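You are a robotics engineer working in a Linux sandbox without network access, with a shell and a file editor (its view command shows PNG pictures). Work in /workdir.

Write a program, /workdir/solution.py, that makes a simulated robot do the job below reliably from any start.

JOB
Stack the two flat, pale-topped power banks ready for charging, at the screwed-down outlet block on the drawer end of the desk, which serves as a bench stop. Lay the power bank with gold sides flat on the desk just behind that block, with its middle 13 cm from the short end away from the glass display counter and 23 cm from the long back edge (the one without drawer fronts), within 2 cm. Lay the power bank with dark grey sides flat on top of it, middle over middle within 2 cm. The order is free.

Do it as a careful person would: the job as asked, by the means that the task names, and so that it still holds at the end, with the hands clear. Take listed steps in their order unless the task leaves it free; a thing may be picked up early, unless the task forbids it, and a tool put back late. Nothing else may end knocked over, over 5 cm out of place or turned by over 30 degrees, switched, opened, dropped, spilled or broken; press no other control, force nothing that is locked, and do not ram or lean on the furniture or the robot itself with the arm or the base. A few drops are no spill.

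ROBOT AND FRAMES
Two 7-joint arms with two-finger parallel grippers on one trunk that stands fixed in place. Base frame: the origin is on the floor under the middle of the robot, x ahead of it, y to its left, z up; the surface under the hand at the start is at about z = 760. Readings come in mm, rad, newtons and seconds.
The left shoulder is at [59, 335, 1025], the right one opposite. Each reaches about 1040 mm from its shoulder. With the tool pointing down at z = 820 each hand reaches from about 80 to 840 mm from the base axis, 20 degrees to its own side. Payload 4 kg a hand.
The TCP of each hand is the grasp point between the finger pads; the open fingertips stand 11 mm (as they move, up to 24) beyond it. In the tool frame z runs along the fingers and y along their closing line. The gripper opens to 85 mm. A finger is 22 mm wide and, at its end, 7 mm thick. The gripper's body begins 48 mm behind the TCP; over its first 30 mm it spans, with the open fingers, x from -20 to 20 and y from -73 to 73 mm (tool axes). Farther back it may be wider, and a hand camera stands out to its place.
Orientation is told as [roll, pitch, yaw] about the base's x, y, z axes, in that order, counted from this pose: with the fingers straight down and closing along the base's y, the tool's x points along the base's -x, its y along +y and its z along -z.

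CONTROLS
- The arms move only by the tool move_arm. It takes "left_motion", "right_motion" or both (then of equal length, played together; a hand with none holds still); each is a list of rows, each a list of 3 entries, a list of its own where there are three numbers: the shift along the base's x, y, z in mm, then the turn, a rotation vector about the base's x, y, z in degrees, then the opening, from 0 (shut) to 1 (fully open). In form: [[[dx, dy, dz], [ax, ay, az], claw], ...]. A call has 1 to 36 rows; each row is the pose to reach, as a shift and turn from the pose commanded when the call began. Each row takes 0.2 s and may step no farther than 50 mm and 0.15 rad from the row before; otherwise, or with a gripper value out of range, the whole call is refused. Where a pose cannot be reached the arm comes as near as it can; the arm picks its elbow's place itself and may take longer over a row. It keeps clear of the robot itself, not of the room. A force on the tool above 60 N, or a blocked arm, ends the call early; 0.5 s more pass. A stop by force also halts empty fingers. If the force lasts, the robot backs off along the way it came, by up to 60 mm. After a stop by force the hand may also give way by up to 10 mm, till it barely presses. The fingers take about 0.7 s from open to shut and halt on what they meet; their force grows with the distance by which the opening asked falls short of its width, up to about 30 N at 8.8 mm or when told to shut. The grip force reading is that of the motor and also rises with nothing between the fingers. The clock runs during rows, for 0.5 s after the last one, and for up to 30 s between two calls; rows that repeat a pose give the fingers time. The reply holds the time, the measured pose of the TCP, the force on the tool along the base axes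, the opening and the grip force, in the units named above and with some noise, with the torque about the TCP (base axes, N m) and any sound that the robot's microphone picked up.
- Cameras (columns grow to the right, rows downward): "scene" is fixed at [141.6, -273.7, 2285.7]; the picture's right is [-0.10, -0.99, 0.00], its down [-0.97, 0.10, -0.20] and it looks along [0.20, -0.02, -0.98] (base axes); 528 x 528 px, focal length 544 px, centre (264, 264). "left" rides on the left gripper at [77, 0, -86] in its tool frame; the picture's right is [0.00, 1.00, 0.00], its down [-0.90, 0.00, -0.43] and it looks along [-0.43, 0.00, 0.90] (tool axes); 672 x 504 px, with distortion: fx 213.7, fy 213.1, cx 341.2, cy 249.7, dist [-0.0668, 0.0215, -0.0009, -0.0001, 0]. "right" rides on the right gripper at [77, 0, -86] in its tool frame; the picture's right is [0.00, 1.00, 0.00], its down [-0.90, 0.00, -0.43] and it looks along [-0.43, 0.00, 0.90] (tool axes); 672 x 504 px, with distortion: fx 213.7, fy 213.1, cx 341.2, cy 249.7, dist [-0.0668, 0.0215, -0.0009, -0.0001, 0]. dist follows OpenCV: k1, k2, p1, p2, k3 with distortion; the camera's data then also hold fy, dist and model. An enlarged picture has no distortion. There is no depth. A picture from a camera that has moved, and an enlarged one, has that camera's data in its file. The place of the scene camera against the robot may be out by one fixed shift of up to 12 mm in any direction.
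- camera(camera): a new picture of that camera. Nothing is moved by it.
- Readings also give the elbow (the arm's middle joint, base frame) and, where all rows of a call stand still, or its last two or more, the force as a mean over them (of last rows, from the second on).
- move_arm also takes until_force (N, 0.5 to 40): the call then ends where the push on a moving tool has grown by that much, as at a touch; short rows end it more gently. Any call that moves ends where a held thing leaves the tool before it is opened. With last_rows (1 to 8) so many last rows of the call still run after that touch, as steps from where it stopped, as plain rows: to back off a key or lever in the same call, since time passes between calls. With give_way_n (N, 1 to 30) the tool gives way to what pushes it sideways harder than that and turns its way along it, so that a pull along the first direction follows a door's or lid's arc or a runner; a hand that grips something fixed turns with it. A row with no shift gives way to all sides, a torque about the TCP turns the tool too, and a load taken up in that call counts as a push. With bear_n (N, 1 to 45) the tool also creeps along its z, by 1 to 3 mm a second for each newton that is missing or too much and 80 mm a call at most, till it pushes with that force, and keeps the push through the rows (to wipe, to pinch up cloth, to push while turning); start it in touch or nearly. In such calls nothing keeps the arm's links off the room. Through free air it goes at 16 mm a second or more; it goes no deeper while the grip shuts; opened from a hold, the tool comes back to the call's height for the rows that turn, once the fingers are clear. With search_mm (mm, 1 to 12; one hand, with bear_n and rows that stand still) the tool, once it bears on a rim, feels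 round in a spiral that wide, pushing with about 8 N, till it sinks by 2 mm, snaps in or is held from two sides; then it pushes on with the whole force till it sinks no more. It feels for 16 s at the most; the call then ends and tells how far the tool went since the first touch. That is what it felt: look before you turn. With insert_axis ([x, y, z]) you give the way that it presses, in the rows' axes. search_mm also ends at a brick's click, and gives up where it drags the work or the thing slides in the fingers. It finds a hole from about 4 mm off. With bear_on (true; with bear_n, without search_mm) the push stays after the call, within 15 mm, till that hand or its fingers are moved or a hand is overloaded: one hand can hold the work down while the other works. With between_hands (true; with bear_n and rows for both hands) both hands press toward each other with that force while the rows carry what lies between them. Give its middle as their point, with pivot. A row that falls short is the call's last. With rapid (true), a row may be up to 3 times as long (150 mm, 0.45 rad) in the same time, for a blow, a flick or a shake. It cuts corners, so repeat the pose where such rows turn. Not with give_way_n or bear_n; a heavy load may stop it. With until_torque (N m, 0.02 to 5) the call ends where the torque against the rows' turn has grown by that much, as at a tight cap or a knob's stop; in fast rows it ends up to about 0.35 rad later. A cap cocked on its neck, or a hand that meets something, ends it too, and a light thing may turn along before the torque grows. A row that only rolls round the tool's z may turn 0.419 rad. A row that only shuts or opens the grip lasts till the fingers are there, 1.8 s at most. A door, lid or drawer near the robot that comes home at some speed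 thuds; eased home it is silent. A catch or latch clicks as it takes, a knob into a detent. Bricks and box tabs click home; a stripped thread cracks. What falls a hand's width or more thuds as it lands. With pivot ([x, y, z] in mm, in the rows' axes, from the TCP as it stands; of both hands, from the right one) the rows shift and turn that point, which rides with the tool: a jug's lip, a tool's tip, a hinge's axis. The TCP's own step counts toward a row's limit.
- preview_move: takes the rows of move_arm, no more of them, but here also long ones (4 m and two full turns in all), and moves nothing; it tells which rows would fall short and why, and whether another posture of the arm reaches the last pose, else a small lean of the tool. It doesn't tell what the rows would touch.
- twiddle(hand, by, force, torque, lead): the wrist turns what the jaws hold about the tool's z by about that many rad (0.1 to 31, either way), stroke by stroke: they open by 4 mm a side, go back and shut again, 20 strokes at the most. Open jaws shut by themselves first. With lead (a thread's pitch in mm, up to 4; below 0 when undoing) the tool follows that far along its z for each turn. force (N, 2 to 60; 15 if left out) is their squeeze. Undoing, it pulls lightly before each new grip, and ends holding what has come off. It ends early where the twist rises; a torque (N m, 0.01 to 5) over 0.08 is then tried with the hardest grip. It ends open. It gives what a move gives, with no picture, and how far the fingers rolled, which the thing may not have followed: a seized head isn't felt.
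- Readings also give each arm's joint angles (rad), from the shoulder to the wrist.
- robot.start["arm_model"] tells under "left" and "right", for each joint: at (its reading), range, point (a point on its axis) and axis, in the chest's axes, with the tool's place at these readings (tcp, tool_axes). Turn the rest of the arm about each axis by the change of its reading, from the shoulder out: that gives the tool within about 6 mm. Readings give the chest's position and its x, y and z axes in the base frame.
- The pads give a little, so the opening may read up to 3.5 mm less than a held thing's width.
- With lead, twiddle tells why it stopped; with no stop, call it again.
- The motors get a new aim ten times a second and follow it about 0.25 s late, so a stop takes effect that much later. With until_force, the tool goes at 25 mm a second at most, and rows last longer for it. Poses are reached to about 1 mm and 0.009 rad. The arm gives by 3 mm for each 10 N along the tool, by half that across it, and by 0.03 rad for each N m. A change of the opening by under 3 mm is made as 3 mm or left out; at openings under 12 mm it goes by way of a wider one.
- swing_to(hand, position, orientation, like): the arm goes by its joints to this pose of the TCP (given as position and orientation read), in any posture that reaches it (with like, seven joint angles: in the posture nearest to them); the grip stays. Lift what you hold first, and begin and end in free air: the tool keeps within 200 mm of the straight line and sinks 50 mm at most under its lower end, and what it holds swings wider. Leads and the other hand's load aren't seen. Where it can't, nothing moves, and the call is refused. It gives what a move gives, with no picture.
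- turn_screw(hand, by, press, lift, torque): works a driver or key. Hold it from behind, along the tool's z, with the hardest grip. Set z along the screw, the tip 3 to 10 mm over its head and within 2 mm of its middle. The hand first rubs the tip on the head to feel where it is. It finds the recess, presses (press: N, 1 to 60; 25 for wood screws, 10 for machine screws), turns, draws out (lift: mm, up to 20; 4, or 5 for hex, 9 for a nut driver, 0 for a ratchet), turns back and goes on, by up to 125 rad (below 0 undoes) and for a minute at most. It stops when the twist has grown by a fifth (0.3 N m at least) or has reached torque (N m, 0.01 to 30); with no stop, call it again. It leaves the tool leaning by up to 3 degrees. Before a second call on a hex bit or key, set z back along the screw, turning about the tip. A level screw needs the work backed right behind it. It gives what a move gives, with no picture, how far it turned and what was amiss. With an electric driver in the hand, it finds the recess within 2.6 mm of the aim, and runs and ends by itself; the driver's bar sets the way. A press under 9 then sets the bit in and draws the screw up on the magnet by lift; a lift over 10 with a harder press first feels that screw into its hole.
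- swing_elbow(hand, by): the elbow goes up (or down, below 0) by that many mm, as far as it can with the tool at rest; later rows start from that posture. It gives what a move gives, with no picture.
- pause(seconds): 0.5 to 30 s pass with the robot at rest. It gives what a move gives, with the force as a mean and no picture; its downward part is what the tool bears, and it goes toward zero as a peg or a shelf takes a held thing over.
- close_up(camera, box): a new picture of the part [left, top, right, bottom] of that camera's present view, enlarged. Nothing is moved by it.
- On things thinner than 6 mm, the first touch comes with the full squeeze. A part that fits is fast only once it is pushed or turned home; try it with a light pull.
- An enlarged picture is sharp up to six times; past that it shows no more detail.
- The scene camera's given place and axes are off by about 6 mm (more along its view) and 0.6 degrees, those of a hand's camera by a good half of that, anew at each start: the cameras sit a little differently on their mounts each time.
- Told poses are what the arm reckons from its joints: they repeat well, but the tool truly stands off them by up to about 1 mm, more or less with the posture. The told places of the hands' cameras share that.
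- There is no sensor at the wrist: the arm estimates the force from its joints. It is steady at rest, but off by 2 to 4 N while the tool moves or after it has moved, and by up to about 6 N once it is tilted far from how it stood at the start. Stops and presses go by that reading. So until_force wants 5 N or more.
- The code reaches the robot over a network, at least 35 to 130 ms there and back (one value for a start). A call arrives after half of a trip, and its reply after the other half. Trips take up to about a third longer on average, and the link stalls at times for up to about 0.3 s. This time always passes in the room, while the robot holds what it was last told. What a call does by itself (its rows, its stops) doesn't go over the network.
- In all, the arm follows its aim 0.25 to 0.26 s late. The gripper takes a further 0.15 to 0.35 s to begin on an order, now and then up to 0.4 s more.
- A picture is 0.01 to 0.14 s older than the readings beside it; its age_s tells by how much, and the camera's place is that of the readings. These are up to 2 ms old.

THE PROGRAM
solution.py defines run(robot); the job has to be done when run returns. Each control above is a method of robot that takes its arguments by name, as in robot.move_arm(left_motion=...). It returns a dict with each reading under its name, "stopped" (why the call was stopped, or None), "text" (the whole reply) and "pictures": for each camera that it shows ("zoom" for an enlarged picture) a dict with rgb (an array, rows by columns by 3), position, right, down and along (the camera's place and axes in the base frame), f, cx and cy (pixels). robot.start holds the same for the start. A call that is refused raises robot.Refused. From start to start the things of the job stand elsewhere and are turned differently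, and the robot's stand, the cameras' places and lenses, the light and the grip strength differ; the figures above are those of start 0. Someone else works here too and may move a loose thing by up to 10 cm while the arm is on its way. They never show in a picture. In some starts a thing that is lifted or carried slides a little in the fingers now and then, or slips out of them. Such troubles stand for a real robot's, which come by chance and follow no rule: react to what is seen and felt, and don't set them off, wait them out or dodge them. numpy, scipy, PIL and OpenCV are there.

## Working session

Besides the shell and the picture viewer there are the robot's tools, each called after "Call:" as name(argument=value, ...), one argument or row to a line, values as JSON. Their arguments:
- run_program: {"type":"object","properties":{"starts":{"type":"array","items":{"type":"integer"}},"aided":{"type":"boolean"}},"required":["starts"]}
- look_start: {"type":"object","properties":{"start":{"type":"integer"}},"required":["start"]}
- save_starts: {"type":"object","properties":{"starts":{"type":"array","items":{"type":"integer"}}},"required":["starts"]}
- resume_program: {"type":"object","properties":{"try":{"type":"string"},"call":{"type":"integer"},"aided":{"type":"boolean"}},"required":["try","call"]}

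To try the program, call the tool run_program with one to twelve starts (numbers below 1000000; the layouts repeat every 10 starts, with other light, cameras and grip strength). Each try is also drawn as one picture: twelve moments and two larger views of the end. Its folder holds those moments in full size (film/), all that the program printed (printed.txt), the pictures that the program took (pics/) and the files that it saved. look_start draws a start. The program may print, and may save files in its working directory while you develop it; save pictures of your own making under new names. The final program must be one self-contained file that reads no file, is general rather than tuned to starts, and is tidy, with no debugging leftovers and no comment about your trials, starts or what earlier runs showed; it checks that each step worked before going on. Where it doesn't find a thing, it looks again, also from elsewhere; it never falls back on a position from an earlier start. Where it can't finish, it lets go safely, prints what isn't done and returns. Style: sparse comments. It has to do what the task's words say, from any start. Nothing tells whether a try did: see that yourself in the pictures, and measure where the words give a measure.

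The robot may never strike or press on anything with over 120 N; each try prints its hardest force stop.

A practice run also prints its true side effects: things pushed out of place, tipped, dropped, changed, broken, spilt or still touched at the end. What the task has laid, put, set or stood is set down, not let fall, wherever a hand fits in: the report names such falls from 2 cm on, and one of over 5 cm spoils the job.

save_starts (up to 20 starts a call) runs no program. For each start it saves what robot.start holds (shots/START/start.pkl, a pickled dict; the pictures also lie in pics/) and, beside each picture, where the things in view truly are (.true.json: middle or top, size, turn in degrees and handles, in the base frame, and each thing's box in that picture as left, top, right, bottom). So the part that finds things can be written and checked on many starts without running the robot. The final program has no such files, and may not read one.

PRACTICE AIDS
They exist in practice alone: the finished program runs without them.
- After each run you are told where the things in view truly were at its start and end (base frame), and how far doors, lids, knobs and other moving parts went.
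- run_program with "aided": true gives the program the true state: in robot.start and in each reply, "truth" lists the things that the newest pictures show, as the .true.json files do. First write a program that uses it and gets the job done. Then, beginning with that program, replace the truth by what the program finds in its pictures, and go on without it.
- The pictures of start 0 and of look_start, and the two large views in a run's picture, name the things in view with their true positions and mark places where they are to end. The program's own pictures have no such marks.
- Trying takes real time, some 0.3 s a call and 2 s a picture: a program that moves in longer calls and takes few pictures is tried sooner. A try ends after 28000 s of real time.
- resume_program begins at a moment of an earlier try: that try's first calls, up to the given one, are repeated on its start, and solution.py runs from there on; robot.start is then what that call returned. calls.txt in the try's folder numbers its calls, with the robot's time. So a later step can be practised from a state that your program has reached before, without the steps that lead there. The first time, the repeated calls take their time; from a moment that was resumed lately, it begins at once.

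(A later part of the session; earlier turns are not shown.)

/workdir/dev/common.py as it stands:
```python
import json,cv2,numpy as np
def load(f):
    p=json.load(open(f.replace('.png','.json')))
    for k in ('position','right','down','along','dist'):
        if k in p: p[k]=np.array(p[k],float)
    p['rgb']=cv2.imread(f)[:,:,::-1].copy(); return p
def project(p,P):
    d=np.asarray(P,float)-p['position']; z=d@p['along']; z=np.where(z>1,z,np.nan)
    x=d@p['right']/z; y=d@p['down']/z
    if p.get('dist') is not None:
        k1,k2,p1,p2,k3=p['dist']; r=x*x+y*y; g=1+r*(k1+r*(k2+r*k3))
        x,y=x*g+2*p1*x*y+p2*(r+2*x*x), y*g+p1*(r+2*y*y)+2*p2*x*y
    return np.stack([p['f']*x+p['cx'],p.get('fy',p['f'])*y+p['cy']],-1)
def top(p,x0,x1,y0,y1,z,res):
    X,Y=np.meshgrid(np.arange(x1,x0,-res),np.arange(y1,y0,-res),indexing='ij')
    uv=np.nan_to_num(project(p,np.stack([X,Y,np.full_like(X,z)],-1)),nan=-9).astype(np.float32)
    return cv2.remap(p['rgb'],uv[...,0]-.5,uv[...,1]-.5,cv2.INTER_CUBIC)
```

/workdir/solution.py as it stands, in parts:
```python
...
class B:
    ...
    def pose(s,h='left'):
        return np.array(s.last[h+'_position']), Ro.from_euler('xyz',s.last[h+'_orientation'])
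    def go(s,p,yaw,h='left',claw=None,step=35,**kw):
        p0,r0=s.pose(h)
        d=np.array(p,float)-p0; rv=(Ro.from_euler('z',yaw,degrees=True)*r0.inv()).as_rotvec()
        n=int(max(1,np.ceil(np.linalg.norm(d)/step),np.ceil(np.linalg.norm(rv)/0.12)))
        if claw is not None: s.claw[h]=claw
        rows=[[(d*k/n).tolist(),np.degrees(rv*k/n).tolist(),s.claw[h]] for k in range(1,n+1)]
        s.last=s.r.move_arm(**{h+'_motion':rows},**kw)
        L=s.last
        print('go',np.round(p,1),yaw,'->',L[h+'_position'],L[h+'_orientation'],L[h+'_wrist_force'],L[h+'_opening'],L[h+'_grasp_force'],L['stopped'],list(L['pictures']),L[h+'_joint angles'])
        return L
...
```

```bash
cd /workdir; cat > dev/core.py <<'EOF'
"""Stack the two power banks behind the outlet block: gold sides below, dark grey sides on top.

Lengths are in mm and yaws in degrees. Desk coordinates are (distance from the back edge,
distance from the short end at the outlet block).
"""
from dataclasses import dataclass

import cv2
import numpy as np
from scipy import ndimage
from scipy.optimize import least_squares
from scipy.spatial.transform import Rotation

DESK_Z = 760.0
GOAL = np.array([230.0, 130.0])
FINGER_ROOM = np.array([-6.0, 0.0])  # taken from the tolerance, for the finger beside the block
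LENGTH = 100.0
WIDTH = {"gold": 50.0, "grey": 54.0}
THICK = {"gold": 13.0, "grey": 14.0}
RIM = 1.3
FULL_OPENING = 85.0
TRAVEL_Z = DESK_Z + 145.0
CARRY_LIFT = 27.0
REACH = 700.0
ROUNDS = 16
UP = np.array([0.0, 0.0, 1.0])


class Retry(Exception):
    """A step did not work; look again and carry on from what is seen."""


class GiveUp(Exception):
    """The job cannot be finished."""


def heading(yaw):
    return np.array([np.cos(np.radians(yaw)), np.sin(np.radians(yaw))])


def turn(yaw):
    return Rotation.from_euler("z", yaw, degrees=True)


def wrap(angle, about, period=180.0):
    return (angle - about + period / 2) % period - period / 2 + about


def at_height(xy, z):
    return np.concatenate([xy, np.full(np.shape(xy)[:-1] + (1,), z)], axis=-1)


def grid(centre, yaw, along, across):
    return centre + along[:, None, None] * heading(yaw) + across[None, :, None] * heading(yaw + 90)


def tip_length(opening):
    """How far the fingertips stand beyond the TCP: they swing on links."""
    return np.sqrt(57.2 ** 2 - (opening / 2 - 6) ** 2) - 33.0


@dataclass
class Desk:
    corner: np.ndarray
    yaw: float

    @property
    def axes(self):
        return np.array([heading(self.yaw), heading(self.yaw - 90)])

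    def to_base(self, place):
        return self.corner + np.asarray(place, float) @ self.axes

    def to_desk(self, point):
        return (np.asarray(point)[..., :2] - self.corner) @ self.axes.T


@dataclass
class Bank:
    kind: str
    top: np.ndarray  # middle of the top face
    axes: np.ndarray  # columns: along, across, normal
    quality: float = 0.0

    @property
    def xy(self):
        return (self.top - self.axes[:, 2] * THICK[self.kind] / 2)[:2]

    @property
    def yaw(self):
        return np.degrees(np.arctan2(self.axes[1, 0], self.axes[0, 0]))

    @property
    def tilt(self):
        return np.degrees(np.arccos(min(self.axes[2, 2], 1.0)))

    @property
    def raised(self):
        return self.top[2] - THICK[self.kind] - DESK_Z

    def distance(self, xy):
        local = np.abs((xy - self.xy) @ np.array([heading(self.yaw), heading(self.yaw + 90)]).T)
        return np.linalg.norm(np.maximum(local - [LENGTH / 2, WIDTH[self.kind] / 2], 0), axis=-1)


class View:
    """A hand camera's picture, sampled at points of the base frame."""

    def __init__(self, picture, mount):
        self.picture = picture
        self.remount(mount)
        self.rgb = np.asarray(picture["rgb"], np.float32)
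        self.grey = self.rgb.mean(axis=2)
        self.white = np.median(self.rgb[self.grey >= np.percentile(self.grey, 75)], axis=0)
        # Gold and dark grey both lack blue, so either rim shows in this channel.
        self.blue = np.log(self.rgb[..., 2] + 0.15 * self.white[2])
        dark = (self.grey < 0.36 * self.white.mean()).astype(np.uint8)
        dark[:int(picture["cy"]) + 15] = 0
        labels = cv2.connectedComponents(cv2.morphologyEx(dark, cv2.MORPH_OPEN, np.ones((9, 9))))[1]
        gripper = np.isin(labels, labels[-1][labels[-1] > 0]).astype(np.uint8)
        self.clear = 1 - cv2.dilate(gripper, np.ones((15, 15)))
        self.clear[:3] = self.clear[-3:] = self.clear[:, :3] = self.clear[:, -3:] = 0

    def remount(self, mount):
        told = np.array([self.picture[name] for name in ("right", "down", "along")], float).T
        self.position = np.asarray(self.picture["position"], float) + told @ mount[:3]
        self.axes = told @ Rotation.from_rotvec(mount[3:]).as_matrix()

    def sample(self, image, points):
        """The image's values at a 2-D array of points, and which of the points are in sight."""
        lens = self.picture
        local = (points - self.position) @ self.axes
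        depth = np.maximum(local[..., 2], 1.0)
        x, y = np.clip(local[..., 0] / depth, -3, 3), np.clip(local[..., 1] / depth, -3, 3)
        k1, k2, p1, p2, k3 = lens.get("dist", np.zeros(5))
        r2 = x * x + y * y
        gain = 1 + r2 * (k1 + r2 * (k2 + r2 * k3))
        col = lens["f"] * (x * gain + 2 * p1 * x * y + p2 * (r2 + 2 * x * x)) + lens["cx"]
        row = lens.get("fy", lens["f"]) * (y * gain + p1 * (r2 + 2 * y * y) + 2 * p2 * x * y) + lens["cy"]
        col, row = (col - 0.5).astype(np.float32), (row - 0.5).astype(np.float32)
        values = cv2.remap(image, col, row, cv2.INTER_LINEAR, borderMode=cv2.BORDER_REPLICATE)
        return values, cv2.remap(self.clear, col, row, cv2.INTER_NEAREST) > 0

    def onto_level(self, rays, z):
        return self.position + rays * ((z - self.position[2]) / rays[..., 2:])


def rough_corner(view):
    """The desk's corner to the robot's left, from where the pale top borders on the floor."""
    xy = grid(np.zeros(2), 0, np.arange(100.0, 760, 2), np.arange(-400.0, 640, 2))
    grey, seen = view.sample(view.grey, at_height(xy, DESK_Z))
    pale = (grey > 0.75 * view.white.mean()) & seen
    floor = cv2.morphologyEx((~pale & seen).astype(np.uint8), cv2.MORPH_OPEN, np.ones((13, 13))) > 0
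    borders = xy[1:][pale[1:] & floor[:-1]], xy[:, :-1][pale[:, :-1] & floor[:, 1:]]
    best, desk = 0, None
    for yaw in np.arange(-35, 35, 0.5):
        axes = Desk(np.zeros(2), yaw).axes
        counts = np.array([np.histogram(points @ axis, 1000, (-1000, 1000))[0]
                           for points, axis in zip(borders, axes)])
        counts = ndimage.convolve1d(counts, [1, 1, 1], axis=1)
        votes = counts.max(axis=1)
        if votes.min() > 50 and votes.sum() > best:
            best, desk = votes.sum(), Desk((counts.argmax(axis=1) * 2.0 - 999) @ axes, yaw)
    return desk


def edge_rays(view, desk):
    """Sight lines (camera axes) to the desk's back edge and to its short end."""
    across, along = np.arange(-18, 18.1, 0.25), np.arange(15.0, 420, 4)
    rays = []
    for inward, onward in (desk.axes, desk.axes[::-1]):
        xy = desk.corner + along[:, None, None] * onward + across[None, :, None] * inward
        grey, seen = view.sample(view.grey, at_height(xy, DESK_Z))
        grey /= view.white.mean()
        peak = ndimage.gaussian_filter1d(grey, 4, axis=1, order=1)[:, 16:-16].argmax(axis=1) + 16
        rows = np.arange(len(along))
        inside, outside = grey[rows, peak + 16], grey[rows, peak - 16]
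        good = seen.all(axis=1) & (inside > 0.65) & (outside < 0.82 * inside)
        local = (at_height(xy[rows, peak][good], DESK_Z) - view.position) @ view.axes
        rays.append(local[np.linalg.norm(local[:, :2], axis=1) < 1.3 * local[:, 2]])
    return rays


def fit_desk(views, desk):
    """Fit the desk's corner and the error of the camera's mount to the edges in all views."""
    rays = [edge_rays(view, desk) for view in views]
    if sum(min(len(back), len(end)) >= 10 for back, end in rays) < 2:
        return None

    def misses(x):
        guess, out = Desk(x[:2], x[2]), []
        for view, edges in zip(views, rays):
            view.remount(x[3:])
            out += [guess.to_desk(view.onto_level(edge @ view.axes.T, DESK_Z))[:, i]
                    for i, edge in enumerate(edges)]
        return np.concatenate(out)

    spread = np.array([1.5, 1.5, 1.5, 0.003, 0.003, 0.003])
    fit = least_squares(lambda x: np.r_[misses(x), 0.5 * x[3:] / spread],
                        np.r_[desk.corner, desk.yaw, np.zeros(6)], loss="soft_l1", x_scale="jac")
    if np.percentile(np.abs(misses(fit.x)), 75) > 2.0:
        return None
    return Desk(fit.x[:2], fit.x[2]), fit.x[3:]


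def outline_candidates(view, centre, radius, z):
    """Places and yaws where a pale rectangle of a power bank's size has a rim on all sides."""
    pixel = 1.5
    half = int((radius + 60) / pixel)
    steps = np.arange(-half, half + 1) * pixel
    blue, seen = view.sample(cv2.GaussianBlur(view.blue, (0, 0), 0.7),
                             at_height(grid(centre, 0, steps, steps), z))
    blue = cv2.GaussianBlur(blue, (0, 0), 0.6)
    layers = np.dstack([cv2.Sobel(blue, -1, 0, 1) / 8, cv2.Sobel(blue, -1, 1, 0) / 8,
                        seen.astype(np.float32)])
    found = []
    for yaw in range(0, 180, 3):
        c, s = heading(yaw).tolist()
        warp = np.array([[c, s, half * (1 - c - s)], [-s, c, half * (1 - c + s)]])
        dx, dy, seen = cv2.split(cv2.warpAffine(layers, warp, blue.shape,
                                                flags=cv2.INTER_LINEAR | cv2.WARP_INVERSE_MAP))
        slopes, sides = (dx * c + dy * s, dy * c - dx * s), []
        for axis, offset, span in ((0, 48.5, 34), (1, 24.5, 80)):
            box = (1, int(span / pixel)) if axis else (int(span / pixel), 1)
            share = np.maximum(cv2.blur(seen, box), 0.5)
            for sign in (1, -1):
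                edge = np.maximum(-sign * slopes[axis] - np.abs(slopes[1 - axis]), 0)
                edge = cv2.blur(seen * edge / (edge + 0.015), box) / share
                edge = cv2.dilate(edge, np.ones((1, 3) if axis else (3, 1)))
                sides.append(np.roll(edge, -sign * round(offset / pixel), axis))
        score = 0.75 * np.mean(sides, axis=0) + 0.25 * np.min(sides, axis=0)
        for i, j in np.argwhere((score > 0.3) & (score == cv2.dilate(score, np.ones((15, 15))))):
            if np.hypot(steps[i], steps[j]) < radius:
                found.append((score[i, j], centre + steps[i] * heading(yaw) + steps[j] * heading(yaw + 90), yaw))
    kept = []
    for _, xy, yaw in sorted(found, key=lambda item: -item[0]):
        if len(kept) < 8 and all(np.linalg.norm(xy - other) > 15 for other, _ in kept):
            kept.append((xy, yaw))
    return kept


def face_outline(kind):
    """Points on the straight edges of the top face, their outward normals and their side's number."""
    a, b = LENGTH / 2 - RIM, WIDTH[kind] / 2 - RIM
    points = [(t, s * b) for s in (1, -1) for t in np.linspace(9 - a, a - 9, 30)]
    points += [(s * a, t) for s in (1, -1) for t in np.linspace(8 - b, b - 8, 15)]
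    side = np.repeat(np.arange(4), (30, 30, 15, 15))
    return np.array(points), np.array([[0.0, 1], [0, -1], [1, 0], [-1, 0]])[side], side


def fit_bank(view, guess):
    """Fit the top face's pose to the rim. Its quality is the share of the rim that agrees."""
    points, normals, side = face_outline(guess.kind)
    top, axes, total = guess.top.copy(), guess.axes.copy(), np.zeros(6)
    prior = np.array([0.01, 0.01, 0.03, 5.0, 5.0, 0.01])
    for reach in (6.0, 4.0, 2.5, 2.0):
        steps = np.arange(-reach - 2, reach + 2.01, 0.25)
        probes = top + (points[:, None] + steps[:, None] * normals[:, None]) @ axes[:, :2].T
        blue, seen = view.sample(view.blue, probes)
        seen = seen.all(axis=1)
        fall = -4 * ndimage.gaussian_filter(blue, (0.7, 2), order=(0, 1))[:, 8:-8]
        peak, strength = fall.argmax(axis=1), np.maximum(fall.max(axis=1), 0)
        eye = (view.position - top) @ axes
        blur = 0.3 * np.linalg.norm(eye) / view.picture["f"]  # a thin rim is seen to begin early
        offset = steps[8:-8][peak] + blur
        trust = seen * strength / (strength + 0.02) * (peak > 0) * (peak < fall.shape[1] - 1)
        rise = ((points - eye[:2]) * normals).sum(axis=1) / eye[2]
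        slopes = np.c_[normals, rise, rise * points[:, 1], -rise * points[:, 0],
                       points[:, 0] * normals[:, 1] - points[:, 1] * normals[:, 0]]
        weight = trust
        for _ in range(6):
            step = np.linalg.lstsq(np.vstack([slopes * weight[:, None], np.diag(prior)]),
                                   np.r_[offset * weight, -prior * total], rcond=None)[0]
            miss = offset - slopes @ step
            weight = trust / np.hypot(1, miss / 0.7)
        total += step
        top, axes = top + axes @ step[:3], axes @ Rotation.from_rotvec(step[3:]).as_matrix()
    agrees = seen & (np.abs(miss) < 1.0) & (strength > 0.012)
    support = [agrees[side == i].sum() / max(seen[side == i].sum(), 0.3 * (side == i).sum()) for i in range(4)]
    return Bank(guess.kind, top, axes, 0.75 * np.mean(support) + 0.25 * min(support))


def colours(view, bank):
    """How yellow the rim is, and how evenly pale the top face, both against the desk around."""
    points, normals, _ = face_outline(bank.kind)
    steps = np.arange(0, 20, 0.5)
    rgb, seen = view.sample(view.rgb, bank.top + (points[:, None] + steps[:, None] * normals[:, None])
                            @ bank.axes[:, :2].T)
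    inner = grid(np.zeros(2), 0, np.linspace(-42, 42, 29), np.linspace(-18, 18, 13))
    face, face_seen = view.sample(view.grey, bank.top + inner @ bank.axes[:, :2].T)
    seen = seen.all(axis=1)
    if seen.sum() < 10 or not face_seen.any():
        return 0.0, 0.0
    desk = np.median(rgb[seen, -8:], axis=(0, 1))
    rim = rgb[seen, :10] / np.maximum(desk, 1)
    rim = rim[np.arange(len(rim)), rim[..., 2].argmin(axis=1)]
    yellow = (rim[:, :2].mean(axis=1) - rim[:, 2]) / np.maximum(1 - rim[:, 2], 0.3)
    return np.percentile(yellow, 70), np.percentile(face[face_seen], 3) / desk.mean()


def find_banks(view, centre, radius, z=DESK_Z + 16):
    """The power banks within the radius, by kind."""
    banks = {}
    for xy, yaw in outline_candidates(view, centre, radius, z):
        guesses = [Bank(kind, at_height(xy, z), turn(yaw).as_matrix()) for kind in WIDTH]
        for bank in (fit_bank(view, guess) for guess in guesses):
            yellow, pale = colours(view, bank)
            plausible = bank.quality > 0.75 and pale > 0.6 and (yellow > 0.17) == (bank.kind == "gold")
            if plausible and (bank.kind not in banks or bank.quality > banks[bank.kind].quality):
                banks[bank.kind] = bank
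    return banks


def settled(view, bank):
    """Use the known height of a bank that lies flat on the desk or on the other one."""
    for level in (0.0, THICK["grey" if bank.kind == "gold" else "gold"]):
        if bank.tilt < 5 and abs(bank.raised - level) < 5:
            top = view.onto_level(bank.top - view.position, DESK_Z + level + THICK[bank.kind])
            return Bank(bank.kind, top, turn(bank.yaw).as_matrix(), bank.quality)
    return bank


class Hand:
    def __init__(self, robot, side):
        self.robot, self.side = robot, side
        self.sign = 1 if side == "left" else -1
        self.shoulder = np.array(robot.start["arm_model"][side]["point"][1][:2])
        self.reply = robot.start
        self.claw = 1.0
        self.mount = np.zeros(6)

    def reading(self, name):
        return np.array(self.reply[f"{self.side}_{name}"], float)

    @property
    def position(self):
        return self.reading("position")

    @property
    def rotation(self):
        return Rotation.from_euler("xyz", self.reading("orientation"))

    @property
    def yaw(self):
        return wrap(np.degrees(self.reading("orientation")[2]), 90 * self.sign, 360)

    def grip_yaw(self, yaw):
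        return wrap(yaw, 90 * self.sign)

    def reaches(self, xy):
        return np.linalg.norm(xy - self.shoulder) < REACH

    def play(self, rows, **options):
        self.reply = self.robot.move_arm(**{f"{self.side}_motion": rows}, **options)
        return self.reply["stopped"]

    def shift(self, by, rotvec=np.zeros(3), step=40.0, **options):
        """Move in a straight line; returns why it was stopped, or None."""
        count = int(max(np.linalg.norm(by) / step, np.linalg.norm(rotvec) / 0.13)) + 1
        for first in range(0, count, 36):
            parts = np.arange(1, min(36, count - first) + 1) / count
            stopped = self.play([[(by * part).tolist(), np.degrees(rotvec * part).tolist(), self.claw]
                                 for part in parts], **options)
            if stopped:
                return stopped
        return None

    def go(self, position, yaw, step=40.0, **options):
        if abs(yaw - self.yaw) > 170:
            self.go((self.position + position) / 2, (self.yaw + yaw) / 2, step, **options)
        stopped = self.shift(position - self.position, (turn(yaw) * self.rotation.inv()).as_rotvec(),
                             step, **options)
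        if stopped or np.linalg.norm(self.position - position) > 8:
            raise Retry(f"the {self.side} hand did not get to its place ({stopped or 'out of reach'})")

    def feel_down(self, z, force=7.0):
        """Sink towards that height; true if something was touched on the way."""
        return bool(self.shift(UP * (z - self.position[2]), step=2.5, until_force=force))

    def rise(self):
        if self.position[2] < TRAVEL_Z - 40:
            self.shift(UP * 45, step=12)
        if self.position[2] < TRAVEL_Z - 5:
            self.shift(UP * (TRAVEL_Z - self.position[2]))

    def travel(self, xy, z, yaw):
        self.rise()
        self.go(at_height(xy, max(z, TRAVEL_Z)), yaw)
        if z < TRAVEL_Z:
            self.go(at_height(xy, z), yaw)

    def park(self):
        self.travel(np.array([400.0, 540.0 * self.sign]), 1040, 30 * self.sign)

    def set_opening(self, opening):
        self.claw = min(opening / FULL_OPENING, 1.0)
        self.play([[[0, 0, 0], [0, 0, 0], self.claw]] * 2)

    def holds(self, kind):
        return self.claw == 0 and -4 < self.reading("opening") - WIDTH[kind] < 2.5

    def look(self):
        return View(self.robot.camera(camera=self.side)["pictures"][self.side], self.mount)


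class Job:
    def __init__(self, robot):
        self.left, self.right = Hand(robot, "left"), Hand(robot, "right")
        self.desk = None

    def measure_desk(self):
        hand = self.left
        for x, y, z in ((450, 100, 1080), (400, 220, 1120), (360, 20, 1100), (500, 320, 1080)):
            hand.travel(np.array([x, y], float), z, 0)
            views = [hand.look()]
            desk = rough_corner(views[0])
            if desk is None:
                continue
            # Seen with the hand turned three ways, the camera's own error shows and is taken out.
            for place, yaw in (((130, 60), 90), ((50, 130), 170)):
                hand.travel(desk.to_base(place), DESK_Z + 180, desk.yaw + yaw)
                views.append(hand.look())
            fit = fit_desk(views, desk)
            if fit:
                self.desk, hand.mount = fit
                return
        raise GiveUp("the desk's corner was not found")

    def survey(self):
        hand, desk = self.left, self.desk
        hand.travel(desk.to_base((190, 300)), DESK_Z + 250, desk.yaw)
        view = hand.look()
        return find_banks(view, desk.to_base((160, 330)), 330)

    def pick(self, hand, bank):
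        kind = bank.kind
        hand.rise()
        hand.set_opening(FULL_OPENING)
        for z in (TRAVEL_Z, DESK_Z + 70):
            for _ in range(3):
                hand.travel(bank.xy, z, hand.grip_yaw(bank.yaw)) if z == TRAVEL_Z else hand.go(at_height(bank.xy, z), hand.grip_yaw(bank.yaw))
                view = hand.look()
                seen = find_banks(view, bank.xy, 130 if z == TRAVEL_Z else 30).get(kind)
                if seen is None:
                    raise Retry(f"the {kind} bank is not where it was")
                moved = np.linalg.norm(seen.xy - bank.xy)
                bank = settled(view, seen)
                if moved < 15:
                    break
        opening = WIDTH[kind] + 22
        if self.desk.to_desk(bank.xy)[0] > 200 and self.desk.to_desk(bank.xy)[1] < 260:
            opening = WIDTH[kind] + 10
        hand.set_opening(opening)
        hand.go(at_height(bank.xy, DESK_Z + 50), hand.grip_yaw(bank.yaw))
        floor = DESK_Z + tip_length(opening)
        hand.feel_down(floor - 5)
        if hand.position[2] > floor + 4:
            raise Retry("a finger met something")
        hand.shift(UP * (tip_length(WIDTH[kind]) - tip_length(opening) + 1.5))
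        hand.set_opening(0)
        if not hand.holds(kind):
            hand.set_opening(opening)
            raise Retry(f"the {kind} bank was missed")
        hand.look()

    def carry(self, hand, kind, place, via, level):
        desk = self.desk
        grip_z = hand.position[2]
        z = grip_z + CARRY_LIFT
        hand.go(at_height(hand.position[:2], z), hand.yaw, 10)
        hand.look()
        start = desk.to_desk(hand.position)
        if start[0] > 200:
            hand.go(at_height(desk.to_base((190, start[1])), z), hand.yaw, 20)
        yaw = hand.grip_yaw(desk.yaw + 90)
        hand.go(at_height(desk.to_base(via), z), yaw, 20)
        hand.look()
        hand.go(at_height(desk.to_base(place), z), yaw, 15)
        hand.look()
        if not hand.holds(kind):
            raise Retry(f"the {kind} bank slipped out")
        touched = hand.feel_down(grip_z + level - 6)
        print("set down", touched, hand.position[2] - grip_z - level)
        hand.set_opening(WIDTH[kind] + 6)
        hand.rise()
        hand.look()

    def do(self):
        self.right.park()
        self.measure_desk()
        spot = GOAL + FINGER_ROOM
        for _ in range(6):
            try:
                banks = self.survey()
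                gold, grey = banks.get("gold"), banks.get("grey")
                if grey and np.linalg.norm(self.desk.to_desk(grey.xy) - spot) < 60:
                    return
                if gold and np.linalg.norm(self.desk.to_desk(gold.xy) - spot) > 10:
                    self.pick(self.left, gold)
                    self.carry(self.left, "gold", spot, spot - (40, 0), 0)
                elif gold and grey:
                    self.pick(self.left, grey)
                    place = self.desk.to_desk(gold.xy)
                    self.carry(self.left, "grey", place, place + (-8, 115), THICK["gold"])
            except Retry as reason:
                print(f"Looking again: {reason}.")


def run(robot):
    Job(robot).do()
EOF
cat > dev/wrap.py <<'EOF'


# ---- development wrapper ----
import pickle as _pickle
_run = run
class _Spy:
    def __init__(s, robot):
        s._r = robot; s.start = robot.start; s.Refused = robot.Refused; s.log = []; s.n = 0
    def __getattr__(s, name):
        f = getattr(s._r, name)
        def call(**kw):
            r = f(**kw); s.n += 1
            tr = r.get("truth") or []
            banks = {("gold" if t["size"][1] == 50 else "grey"): (t["centre"], t["yaw"], t.get("tilt"), t.get("foot_top_z")) for t in tr if t["name"] == "power bank" }
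            s.log.append(dict(n=s.n, name=name, reply={k: v for k, v in r.items() if k != "pictures"}, pics={c: {k: v for k, v in p.items()} for c, p in r["pictures"].items()}, mount=_JOB[0].left.mount.copy()))
            side = "right" if "right_motion" in kw or kw.get("camera") == "right" else "left"
            if side + "_position" in r:
                print(f"  #{s.n} t={r.get('clock')} {name[:4]} {side[0]} {r[side+'_position']} yaw {np.degrees(r[side+'_orientation'][2]):.0f} F{r[side+'_wrist_force']} o={r[side+'_opening']} g={r[side+'_grasp_force']} {(r['stopped'] or '')[:75]} {banks if name=='camera' else ''}", *[l for l in r['text'].split('\n') if 'sound' in l or 'heard' in l])
            else:
                print(f"  #{s.n} {name} {banks}")
            return r
        return call
_JOB = []
_init = Job.__init__
def _i(self, robot):
    _init(self, robot); _JOB.append(self)
Job.__init__ = _i
_fb = find_banks
def find_banks(view, *a, **k):
    b = _fb(view, *a, **k)
    print("     found", {k: (v.xy.round(1).tolist(), round(float(v.yaw % 180), 1), "raised %.1f tilt %.1f q %.2f" % (v.raised, v.tilt, v.quality)) for k, v in b.items()})
    return b
_fd = fit_desk
def fit_desk(*a):
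    r = _fd(*a)
    if r: print("     desk", r[0], "goal", r[0].to_base(GOAL).round(1), "mount", r[1][:3].round(1), np.degrees(r[1][3:]).round(2))
    else: print("     desk fit failed")
    return r
def run(robot):
    spy = _Spy(robot)
    try:
        _run(spy)
    finally:
        _pickle.dump(spy.log, open("log.pkl", "wb"))
EOF
cat dev/core.py dev/wrap.py > solution.py
cat > /tmp/t.py <<'EOF'
import sys,time,pickle,json; sys.path.insert(0,'dev')
from common import load; from core import *
np.set_printoptions(precision=2,suppress=True,linewidth=200)
for i in range(20):
  for cam in ('left','right'):
    f=f'shots/{i}/pics/000_{cam}.png'; p=load(f); v=View(p,np.zeros(6))
    T={('gold' if t['size'][1]==50 else 'grey'):t for t in json.load(open(f'shots/{i}/pics/000_scene.true.json'))['things'] if t['name']=='power bank'}
    B=find_banks(v,np.array([480.,-30]),330)
    print(i,cam[0],rough_corner(v) if cam=='left' else '',*[f"| {k} {b.xy-T[k]['centre'][:2]} r {b.raised:.1f} t {b.tilt:.1f} q {b.quality:.2f} {np.array(colours(v,b))}" for k,b in sorted(B.items())])
EOF
python3 /tmp/t.py
```

```text
0 l Desk(corner=array([349.18, 307.97]), yaw=np.float64(-1.5)) | gold [-1.13 -1.58] r 4.0 t 2.6 q 1.00 [0.22 1.02] | grey [-2.79 -0.84] r 7.1 t 1.0 q 0.83 [0.03 0.92]
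0 r  | gold [-2.12 -3.54] r -1.3 t 0.5 q 1.00 [0.35 1.  ] | grey [-1.22 -1.31] r -6.8 t 2.3 q 1.00 [0.   0.93]
1 l Desk(corner=array([330.13, 292.68]), yaw=np.float64(3.0)) | grey [-22.28 142.9 ] r -36.2 t 11.5 q 1.00 [0.16 1.02]
1 r  | gold [-2.29  1.19] r -2.9 t 2.1 q 1.00 [0.34 1.02] | grey [-0.33  3.15] r -5.7 t 1.4 q 1.00 [0.   0.95]
2 l Desk(corner=array([344.19, 324.02]), yaw=np.float64(0.5)) | gold [4.28 1.16] r -6.8 t 1.9 q 1.00 [0.25 1.  ] | grey [4.27 1.95] r -3.2 t 1.1 q 1.00 [0.02 1.01]
2 r  | gold [-4.96  1.09] r 6.9 t 1.0 q 1.00 [0.27 1.03] | grey [-4.31  0.19] r 6.9 t 1.4 q 0.99 [-0.04  0.99]
3 l Desk(corner=array([319.82, 322.22]), yaw=np.float64(-0.5)) | gold [-5.94  0.9 ] r 6.2 t 1.1 q 1.00 [0.28 1.01]
3 r  | gold [5.75 0.7 ] r -6.5 t 0.8 q 1.00 [0.27 1.  ] | grey [5.48 0.57] r -8.2 t 1.2 q 1.00 [-0.05  0.99]
4 l None | gold [ 2.28 -2.25] r -4.6 t 0.6 q 1.00 [0.34 1.01]
4 r  | gold [ 0.16 -2.85] r 2.4 t 4.4 q 1.00 [0.32 1.03] | grey [-1.29 -1.45] r 0.8 t 3.5 q 1.00 [0.04 1.01]
5 l Desk(corner=array([574.18, 281.06]), yaw=np.float64(1.0)) | gold [-3.21 -0.71] r -4.1 t 1.0 q 1.00 [0.33 1.  ] | grey [-2.7  -0.98] r -2.3 t 1.0 q 1.00 [0.02 1.01]
5 r  | gold [ 0.77 -1.08] r -4.3 t 2.4 q 1.00 [0.3 1. ] | grey [2.75 2.59] r -12.1 t 2.9 q 1.00 [0.02 1.02]
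6 l Desk(corner=array([289.68, 264.45]), yaw=np.float64(-5.5)) | grey [-15.84 178.43] r -25.6 t 12.8 q 1.00 [0.15 1.05]
6 r  | grey [1.88 0.52] r -0.2 t 1.0 q 1.00 [-0.03  0.99]
7 l Desk(corner=array([301.25, 299.95]), yaw=np.float64(3.5)) | gold [-3.81  1.29] r -4.7 t 1.5 q 1.00 [0.19 1.02] | grey [-6.05  1.23] r -4.1 t 0.8 q 1.00 [0.02 1.01]
7 r  | gold [0.27 1.52] r -1.8 t 0.1 q 1.00 [0.32 1.02] | grey [-0.21  1.36] r -3.2 t 1.2 q 1.00 [-0.01  0.98]
8 l Desk(corner=array([313.66, 237.54]), yaw=np.float64(-2.5)) | gold [ 1.53 -1.17] r 4.7 t 1.4 q 1.00 [0.26 1.01] | grey [ 1.22 -2.53] r 4.4 t 1.1 q 1.00 [0.04 0.97]
8 r  | grey [-4.36 -2.83] r -3.7 t 0.5 q 0.85 [-0.03  0.99]
9 l None | gold [ 0.8 -0.6] r 1.4 t 1.3 q 1.00 [0.44 1.  ]
9 r  | gold [-1.1  -4.04] r 0.5 t 0.4 q 1.00 [0.31 1.04] | grey [-1.22 -3.12] r -3.0 t 1.8 q 1.00 [-0.02  0.99]
10 l Desk(corner=array([355.18, 307.81]), yaw=np.float64(-1.5)) | gold [1.43 0.9 ] r -10.1 t 2.4 q 1.00 [0.21 1.02] | grey [0.21 0.01] r -7.9 t 1.1 q 1.00 [0.04 1.03]
10 r  | gold [-2.  -0.2] r -0.3 t 3.2 q 1.00 [0.33 1.02] | grey [-1.62  1.66] r -4.0 t 1.4 q 1.00 [0.02 0.99]
11 l Desk(corner=array([334.02, 294.89]), yaw=np.float64(3.0)) | grey [-19.54 141.85] r -37.3 t 8.9 q 1.00 [0.12 1.04]
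11 r  | gold [ 4.39 -4.71] r -2.2 t 3.8 q 1.00 [0.29 1.02] | grey [ 5.17 -1.43] r -5.1 t 1.0 q 1.00 [-0.01  0.96]
12 l Desk(corner=array([631., 323.]), yaw=np.float64(0.0)) | gold [-0.09  1.61] r 3.8 t 0.4 q 1.00 [0.35 1.  ]
12 r  | gold [-2.07 -2.34] r 5.5 t 1.0 q 1.00 [0.23 1.  ] | grey [-1.02  2.43] r -0.9 t 2.1 q 1.00 [-0.02  1.  ]
13 l Desk(corner=array([327., 315.]), yaw=np.float64(0.0)) | gold [ 0.48 -2.64] r -0.3 t 2.2 q 1.00 [0.22 0.98] | grey [-0.08 -0.74] r 4.2 t 1.1 q 1.00 [0.01 1.02]
13 r  | gold [ 5.36 -7.68] r -7.2 t 1.9 q 1.00 [0.22 1.01] | grey [ 5.39 -7.04] r -10.6 t 3.9 q 1.00 [0.01 0.99]
14 l Desk(corner=array([238.08, 322.02]), yaw=np.float64(6.5)) | gold [ 1.34 -5.03] r 1.7 t 2.6 q 0.88 [0.21 0.95] | grey [ 0.2  -3.39] r 5.9 t 1.6 q 1.00 [0.01 1.  ]
14 r  | gold [-2.08 -3.47] r 6.7 t 1.6 q 1.00 [0.29 0.97] | grey [-1.06 -0.73] r -0.6 t 2.7 q 1.00 [0.03 0.98]
15 l Desk(corner=array([289.96, 272.68]), yaw=np.float64(1.5)) | gold [ 2.37 -1.05] r -8.5 t 2.5 q 1.00 [0.18 0.93] | grey [ 2.8  -3.61] r -7.9 t 1.9 q 1.00 [0.03 0.99]
15 r  | gold [-0.82 -3.92] r -3.5 t 0.5 q 1.00 [0.27 0.96] | grey [-0.31 -3.39] r -7.2 t 3.1 q 1.00 [0.01 0.99]
16 l None | gold [-0.83  2.97] r -6.0 t 1.7 q 0.83 [0.28 0.98] | grey [-0.08  8.9 ] r -0.6 t 0.5 q 0.95 [0.02 1.  ]
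16 r  | grey [3.78 0.66] r -3.8 t 0.7 q 1.00 [-0.04  0.99]
17 l None | grey [-1.25 -6.88] r 5.1 t 1.1 q 1.00 [0.07 1.02]
17 r  | gold [ 0.97 -6.16] r 1.7 t 1.9 q 1.00 [0.37 1.02] | grey [ 0.82 -2.99] r -5.6 t 2.3 q 1.00 [0.07 1.02]
18 l Desk(corner=array([605.29, 222.81]), yaw=np.float64(-2.5)) | gold [ 0.47 -0.79] r 2.6 t 0.6 q 1.00 [0.49 1.01]
18 r  | grey [254.86 345.15] r -29.1 t 3.6 q 0.76 [0.06 0.81]
19 l Desk(corner=array([530.6 , 327.22]), yaw=np.float64(3.0)) | gold [-0.49 -1.15] r -4.1 t 1.9 q 1.00 [0.22 0.93] | grey [-1.09 -0.43] r -1.1 t 1.4 q 1.00 [0.01 1.  ]
19 r  | gold [-9.49 -1.82] r -0.7 t 0.7 q 1.00 [0.27 0.95] | grey [-9.87 -1.71] r -3.7 t 3.7 q 1.00 [0.03 0.96]
```

Call:
run_program(
  starts=[0,1,2,3,4,5,6,7,8,9],
  aided=true,
)

```text
start 0: the program ran to its end; ended at 91 s after 69 calls; force stops 0; side effects: none; picture: runs/003_start0/film.png
truly, at the start (base frame, mm): power bank middle [532.0, 4.0, 766.0], turned 119.0 degrees; desk's far strip top [472.0, -366.0, 760.0], turned 89.0 degrees; power bank middle [540.0, -148.0, 767.0], turned 69.0 degrees; heating plate dial middle [710.0, -226.0, 814.0], turned to 0.0 degrees (shut 0.0, open 210.0); insulating tape middle [524.0, -317.0, 769.0], turned 89.0 degrees; heating plate middle [693.0, -315.0, 817.0], turned 87.0 degrees; heating plate power button middle [751.0, -229.0, 806.0], slid to -0.0 (shut 0.0, open 2.0); charging tester plug middle [665.0, 216.0, 800.0], turned 89.0 degrees; heating plate plug middle [663.0, 124.0, 800.0], turned 89.0 degrees; wireless charging tester middle [785.0, -97.0, 766.0], turned 90.0 degrees; heating plate cord middle [701.0, 2.0, 770.0]; tube of frame glue middle [811.0, -444.0, 770.0], turned 77.0 degrees; plastic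 opening pick middle [893.0, -282.0, 764.0], turned -13.0 degrees; charging tester cord middle [777.0, 118.0, 771.0]; lid middle [860.0, 1.0, 868.0], turned 79.0 degrees; alcohol bottle middle [860.0, 1.0, 816.0], turned 79.0 degrees
truly, at the end (base frame, mm): power bank middle [570.0, 178.0, 766.0], turned 89.0 degrees; desk's far strip top [472.0, -366.0, 760.0], turned 89.0 degrees; power bank middle [568.0, 178.0, 780.0], turned 89.0 degrees; heating plate plug middle [663.0, 124.0, 800.0], turned 89.0 degrees; heating plate cord middle [701.0, 2.0, 770.0]; charging tester plug middle [665.0, 216.0, 800.0], turned 89.0 degrees; heating plate dial middle [710.0, -226.0, 814.0], turned to 0.0 degrees (shut 0.0, open 210.0); lid middle [860.0, 1.0, 868.0], turned 79.0 degrees; charging tester cord middle [777.0, 118.0, 771.0]; wireless charging tester middle [785.0, -97.0, 766.0], turned 90.0 degrees; insulating tape middle [524.0, -317.0, 769.0], turned 89.0 degrees; heating plate power button middle [751.0, -229.0, 806.0], slid to -0.0 (shut 0.0, open 2.0); alcohol bottle middle [860.0, 1.0, 816.0], turned 79.0 degrees; alcohol dispenser middle [882.0, 80.0, 806.0], turned 89.0 degrees; parts box lid middle [732.0, -610.0, 785.0], turned to -0.0 degrees (shut 0.0, open 115.0); heating plate middle [693.0, -315.0, 817.0], turned 87.0 degrees
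truly, parts that move: heating plate dial turns from 0 (shut) to 210 (open) degrees: 0 at the start, 0 to 0 on the way, 0 at the end; heating plate power button slides from 0 (shut) to 2 (open) mm: -0 at the start, -0 to -0 on the way, -0 at the end; parts box lid turns from 0 (shut) to 115 (open) degrees: -0 at the start, -0 to -0 on the way, -0 at the end
 tilt 3.4 q 1.00')}
  #48 t=65.9 move l [577.9, -88.7, 830.0] yaw 68 F[0.2, 0.1, 1.9] o=85.1 g=0.1  
  #49 camera {'gold': ([570.0, 178.0, 766.0], 89.0, 0, [760.0, 773.0]), 'grey': ([578.0, -90.0, 767.0], 67.0, 0, [760.0, 774.0])}
     found {'grey': ([577.8, -89.7], 67.9, 'raised 5.8 tilt 2.0 q 1.00')}
  #50 t=67.4 move l [577.9, -88.5, 830.1] yaw 68 F[0.6, -1.0, 0.7] o=75.9 g=0.1  
  #51 t=68.2 move l [577.6, -90.4, 810.0] yaw 68 F[-0.5, 1.3, 1.7] o=76.6 g=0.0  
  #52 t=72.5 move l [578.2, -89.9, 774.1] yaw 68 F[0.7, 0.6, 2.4] o=76.6 g=0.4 stopped in row 17 (left hand): the force on the tool changed by as much as  
  #53 t=73.2 move l [577.2, -89.9, 781.7] yaw 68 F[1.6, -0.6, -0.1] o=75.9 g=0.2  
  #54 t=75.2 move l [578.0, -90.0, 781.2] yaw 68 F[0.8, -0.9, 0.7] o=54.1 g=30.1  
  #55 camera {'gold': ([570.0, 178.0, 766.0], 89.0, 0, [760.0, 773.0]), 'grey': ([578.0, -90.0, 767.0], 67.0, 0, [760.0, 774.0])}
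  #56 t=76.4 move l [577.4, -90.1, 808.5] yaw 68 F[0.1, 0.0, -0.9] o=54.1 g=29.7  
  #57 camera {'gold': ([570.0, 178.0, 766.0], 89.0, 0, [760.0, 773.0]), 'grey': ([577.0, -90.0, 794.0], 67.0, 0, [787.0, 801.0])}
  #58 t=77.6 move l [534.8, -89.3, 808.4] yaw 68 F[-0.4, 0.1, -0.7] o=54.1 g=30.1  
  #59 t=79.7 move l [558.0, 64.1, 807.6] yaw 90 F[-0.3, 0.1, 0.5] o=54.1 g=29.7  
  #60 camera {'gold': ([570.0, 178.0, 766.0], 89.0, 0, [760.0, 773.0]), 'grey': ([558.0, 64.0, 794.0], 89.0, 0, [787.0, 801.0])}
  #61 t=82.0 move l [567.4, 178.8, 808.6] yaw 89 F[-1.8, 0.1, -0.4] o=54.1 g=29.6  
  #62 camera {'gold': ([570.0, 178.0, 766.0], 89.0, 0, [760.0, 773.0]), 'grey': ([567.0, 178.0, 794.0], 89.0, 0, [787.0, 801.0])}
  #63 t=84.5 move l [568.7, 178.6, 794.3] yaw 90 F[-1.1, -0.7, 1.4] o=54.1 g=29.6 stopped in row 9 (left hand): the force on the tool changed by as much as w 
set down True 0.09999999999990905
  #64 t=85.9 move l [567.5, 178.4, 794.2] yaw 89 F[-1.0, -0.7, 1.1] o=60.1 g=0.0  
  #65 t=87.2 move l [567.9, 178.8, 839.0] yaw 90 F[0.8, 0.0, 0.8] o=60.1 g=0.1  
  #66 t=88.2 move l [566.9, 178.3, 905.6] yaw 89 F[-0.3, 0.0, -1.1] o=60.1 g=0.1  
  #67 camera {'gold': ([570.0, 178.0, 766.0], 89.0, 0, [760.0, 773.0]), 'grey': ([568.0, 178.0, 780.0], 89.0, 0, [773.0, 787.0])}
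  #68 t=91.4 move l [535.6, 6.7, 1009.0] yaw -1 F[-1.2, 1.4, -0.3] o=60.1 g=0.1  
  #69 camera {'gold': ([570.0, 178.0, 766.0], 89.0, 0, [760.0, 773.0]), 'grey': ([568.0, 178.0, 780.0], 89.0, 0, [773.0, 787.0])}
     found {'grey': ([563.4, 177.5], 90.0, 'raised 21.1 tilt 0.5 q 0.94')}

start 1: the program ran to its end; ended at 82 s after 58 calls; force stops 0; side effects: none; picture: runs/003_start1/film.png
truly, at the start (base frame, mm): power bank middle [522.0, 12.0, 766.0], turned 123.0 degrees; desk's far strip top [493.0, -368.0, 760.0], turned 93.0 degrees; power bank middle [557.0, -147.0, 767.0], turned 73.0 degrees; insulating tape middle [533.0, -316.0, 769.0], turned 93.0 degrees; heating plate dial middle [721.0, -212.0, 814.0], turned to 0.0 degrees (shut 0.0, open 210.0); charging tester plug middle [645.0, 226.0, 800.0], turned 93.0 degrees; heating plate plug middle [649.0, 134.0, 800.0], turned 93.0 degrees; heating plate power button middle [762.0, -211.0, 806.0], slid to -0.0 (shut 0.0, open 2.0); heating plate middle [710.0, -302.0, 817.0], turned 91.0 degrees; heating plate cord middle [695.0, 15.0, 770.0]; wireless charging tester middle [787.0, -78.0, 766.0], turned 94.0 degrees; charging tester cord middle [763.0, 137.0, 771.0]; lid middle [855.0, 25.0, 868.0], turned 83.0 degrees; alcohol bottle middle [855.0, 25.0, 816.0], turned 83.0 degrees; steel dish middle [838.0, 255.0, 770.0], turned 93.0 degrees
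truly, at the end (base frame, mm): power bank middle [556.0, 178.0, 766.0], turned 93.0 degrees; desk's far strip top [493.0, -368.0, 760.0], turned 93.0 degrees; power bank middle [556.0, 177.0, 780.0], turned 93.0 degrees; heating plate plug middle [649.0, 134.0, 800.0], turned 93.0 degrees; heating plate cord middle [695.0, 15.0, 770.0]; charging tester plug middle [645.0, 226.0, 800.0], turned 93.0 degrees; heating plate dial middle [721.0, -212.0, 814.0], turned to 0.0 degrees (shut 0.0, open 210.0); lid middle [855.0, 25.0, 868.0], turned 83.0 degrees; charging tester cord middle [763.0, 137.0, 771.0]; wireless charging tester middle [787.0, -78.0, 766.0], turned 94.0 degrees; insulating tape middle [533.0, -316.0, 769.0], turned 93.0 degrees; heating plate power button middle [762.0, -211.0, 806.0], slid to -0.0 (shut 0.0, open 2.0); alcohol bottle middle [855.0, 25.0, 816.0], turned 83.0 degrees; alcohol dispenser middle [871.0, 106.0, 806.0], turned 93.0 degrees; heating plate middle [710.0, -302.0, 817.0], turned 91.0 degrees
truly, parts that move: heating plate dial turns from 0 (shut) to 210 (open) degrees: 0 at the start, 0 to 0 on the way, 0 at the end; heating plate power button slides from 0 (shut) to 2 (open) mm: -0 at the start, -0 to -0 on the way, -0 at the end
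#37 t=55.2 move l [558.2, -146.2, 828.9] yaw 73 F[-0.1, -1.6, 1.2] o=85.1 g=0.0  
  #38 camera {'gold': ([556.0, 178.0, 766.0], 93.0, 0, [760.0, 773.0]), 'grey': ([557.0, -147.0, 767.0], 73.0, 0, [760.0, 774.0])}
     found {'grey': ([557.6, -143.9], 73.1, 'raised -2.4 tilt 1.7 q 1.00')}
  #39 t=56.7 move l [558.5, -145.9, 830.0] yaw 73 F[-1.5, -2.3, 1.3] o=76.3 g=0.0  
  #40 t=57.6 move l [557.4, -146.0, 809.9] yaw 73 F[0.1, -0.9, 1.5] o=76.3 g=0.0  
  #41 t=61.9 move l [557.6, -146.1, 774.2] yaw 73 F[-0.5, -2.3, 4.2] o=76.3 g=0.0 stopped in row 17 (left hand): the force on the tool changed by as much as  
  #42 t=62.6 move l [557.0, -145.9, 781.1] yaw 73 F[1.3, -0.8, 0.4] o=76.3 g=0.0  
  #43 t=64.7 move l [557.1, -145.9, 781.2] yaw 73 F[-0.5, -1.2, 1.0] o=53.7 g=29.0  
  #44 camera {'gold': ([556.0, 178.0, 766.0], 93.0, 0, [760.0, 773.0]), 'grey': ([557.0, -146.0, 767.0], 73.0, 0, [760.0, 774.0])}
  #45 t=66.0 move l [557.0, -145.9, 808.7] yaw 73 F[-1.8, -0.5, -2.0] o=53.7 g=28.9  
  #46 camera {'gold': ([556.0, 178.0, 766.0], 93.0, 0, [760.0, 773.0]), 'grey': ([557.0, -146.0, 794.0], 73.0, 1, [787.0, 802.0])}
  #47 t=67.0 move l [538.9, -146.3, 807.2] yaw 73 F[0.1, -0.7, 1.5] o=53.7 g=29.0  
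  #48 t=69.9 move l [554.9, 62.9, 808.7] yaw 93 F[-1.0, -2.9, -0.4] o=53.7 g=28.9  
  #49 camera {'gold': ([556.0, 178.0, 766.0], 93.0, 0, [760.0, 773.0]), 'grey': ([555.0, 62.0, 794.0], 93.0, 0, [787.0, 802.0])}
  #50 t=72.1 move l [555.7, 178.1, 808.6] yaw 93 F[-0.4, -1.6, 0.1] o=53.7 g=28.6  
  #51 camera {'gold': ([556.0, 178.0, 766.0], 93.0, 0, [760.0, 773.0]), 'grey': ([556.0, 177.0, 794.0], 93.0, 0, [787.0, 802.0])}
  #52 t=74.5 move l [555.6, 177.8, 794.6] yaw 93 F[-2.2, -1.4, 3.1] o=53.7 g=28.1 stopped in row 9 (left hand): the force on the tool changed by as much as w 
set down True 0.39999999999997726
  #53 t=75.9 move l [555.5, 177.8, 794.6] yaw 93 F[-1.9, -1.5, 2.9] o=60.1 g=0.0  
  #54 t=77.2 move l [555.8, 178.3, 839.3] yaw 93 F[-0.1, -1.6, 0.0] o=60.1 g=0.1  
  #55 t=78.2 move l [555.6, 178.4, 905.8] yaw 93 F[-1.7, -1.4, 0.9] o=60.1 g=0.1  
  #56 camera {'gold': ([556.0, 178.0, 766.0], 93.0, 0, [760.0, 773.0]), 'grey': ([556.0, 177.0, 780.0], 93.0, 0, [773.0, 787.0])}
  #57 t=81.4 move l [530.6, 5.2, 1009.0] yaw 3 F[-0.2, -1.1, 1.5] o=60.1 g=0.1  
  #58 camera {'gold': ([556.0, 178.0, 766.0], 93.0, 0, [760.0, 773.0]), 'grey': ([556.0, 177.0, 780.0], 93.0, 0, [773.0, 787.0])}
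     found {'grey': ([555.6, 178.6], 93.8, 'raised 12.6 tilt 1.7 q 1.00')}

start 2: the program ran to its end; ended at 113 s after 76 calls; force stops 0; side effects: none; picture: runs/003_start2/film.png
truly, at the start (base frame, mm): power bank middle [406.0, 37.0, 766.0], turned 120.0 degrees; desk's far strip top [478.0, -346.0, 760.0], turned 90.0 degrees; power bank middle [380.0, -151.0, 767.0], turned 70.0 degrees; insulating tape middle [401.0, -297.0, 769.0], turned 90.0 degrees; heating plate dial middle [712.0, -199.0, 814.0], turned to 0.0 degrees (shut 0.0, open 210.0); heating plate middle [697.0, -289.0, 817.0], turned 88.0 degrees; charging tester plug middle [653.0, 242.0, 800.0], turned 90.0 degrees; heating plate power button middle [753.0, -200.0, 806.0], slid to -0.0 (shut 0.0, open 2.0); heating plate plug middle [654.0, 150.0, 800.0], turned 90.0 degrees; heating plate cord middle [695.0, 28.0, 770.0]; wireless charging tester middle [783.0, -68.0, 766.0], turned 91.0 degrees; charging tester cord middle [768.0, 147.0, 771.0]; tube of frame glue middle [819.0, -414.0, 770.0], turned 78.0 degrees; lid middle [855.0, 32.0, 868.0], turned 80.0 degrees; plastic opening pick middle [896.0, -250.0, 764.0], turned -11.0 degrees
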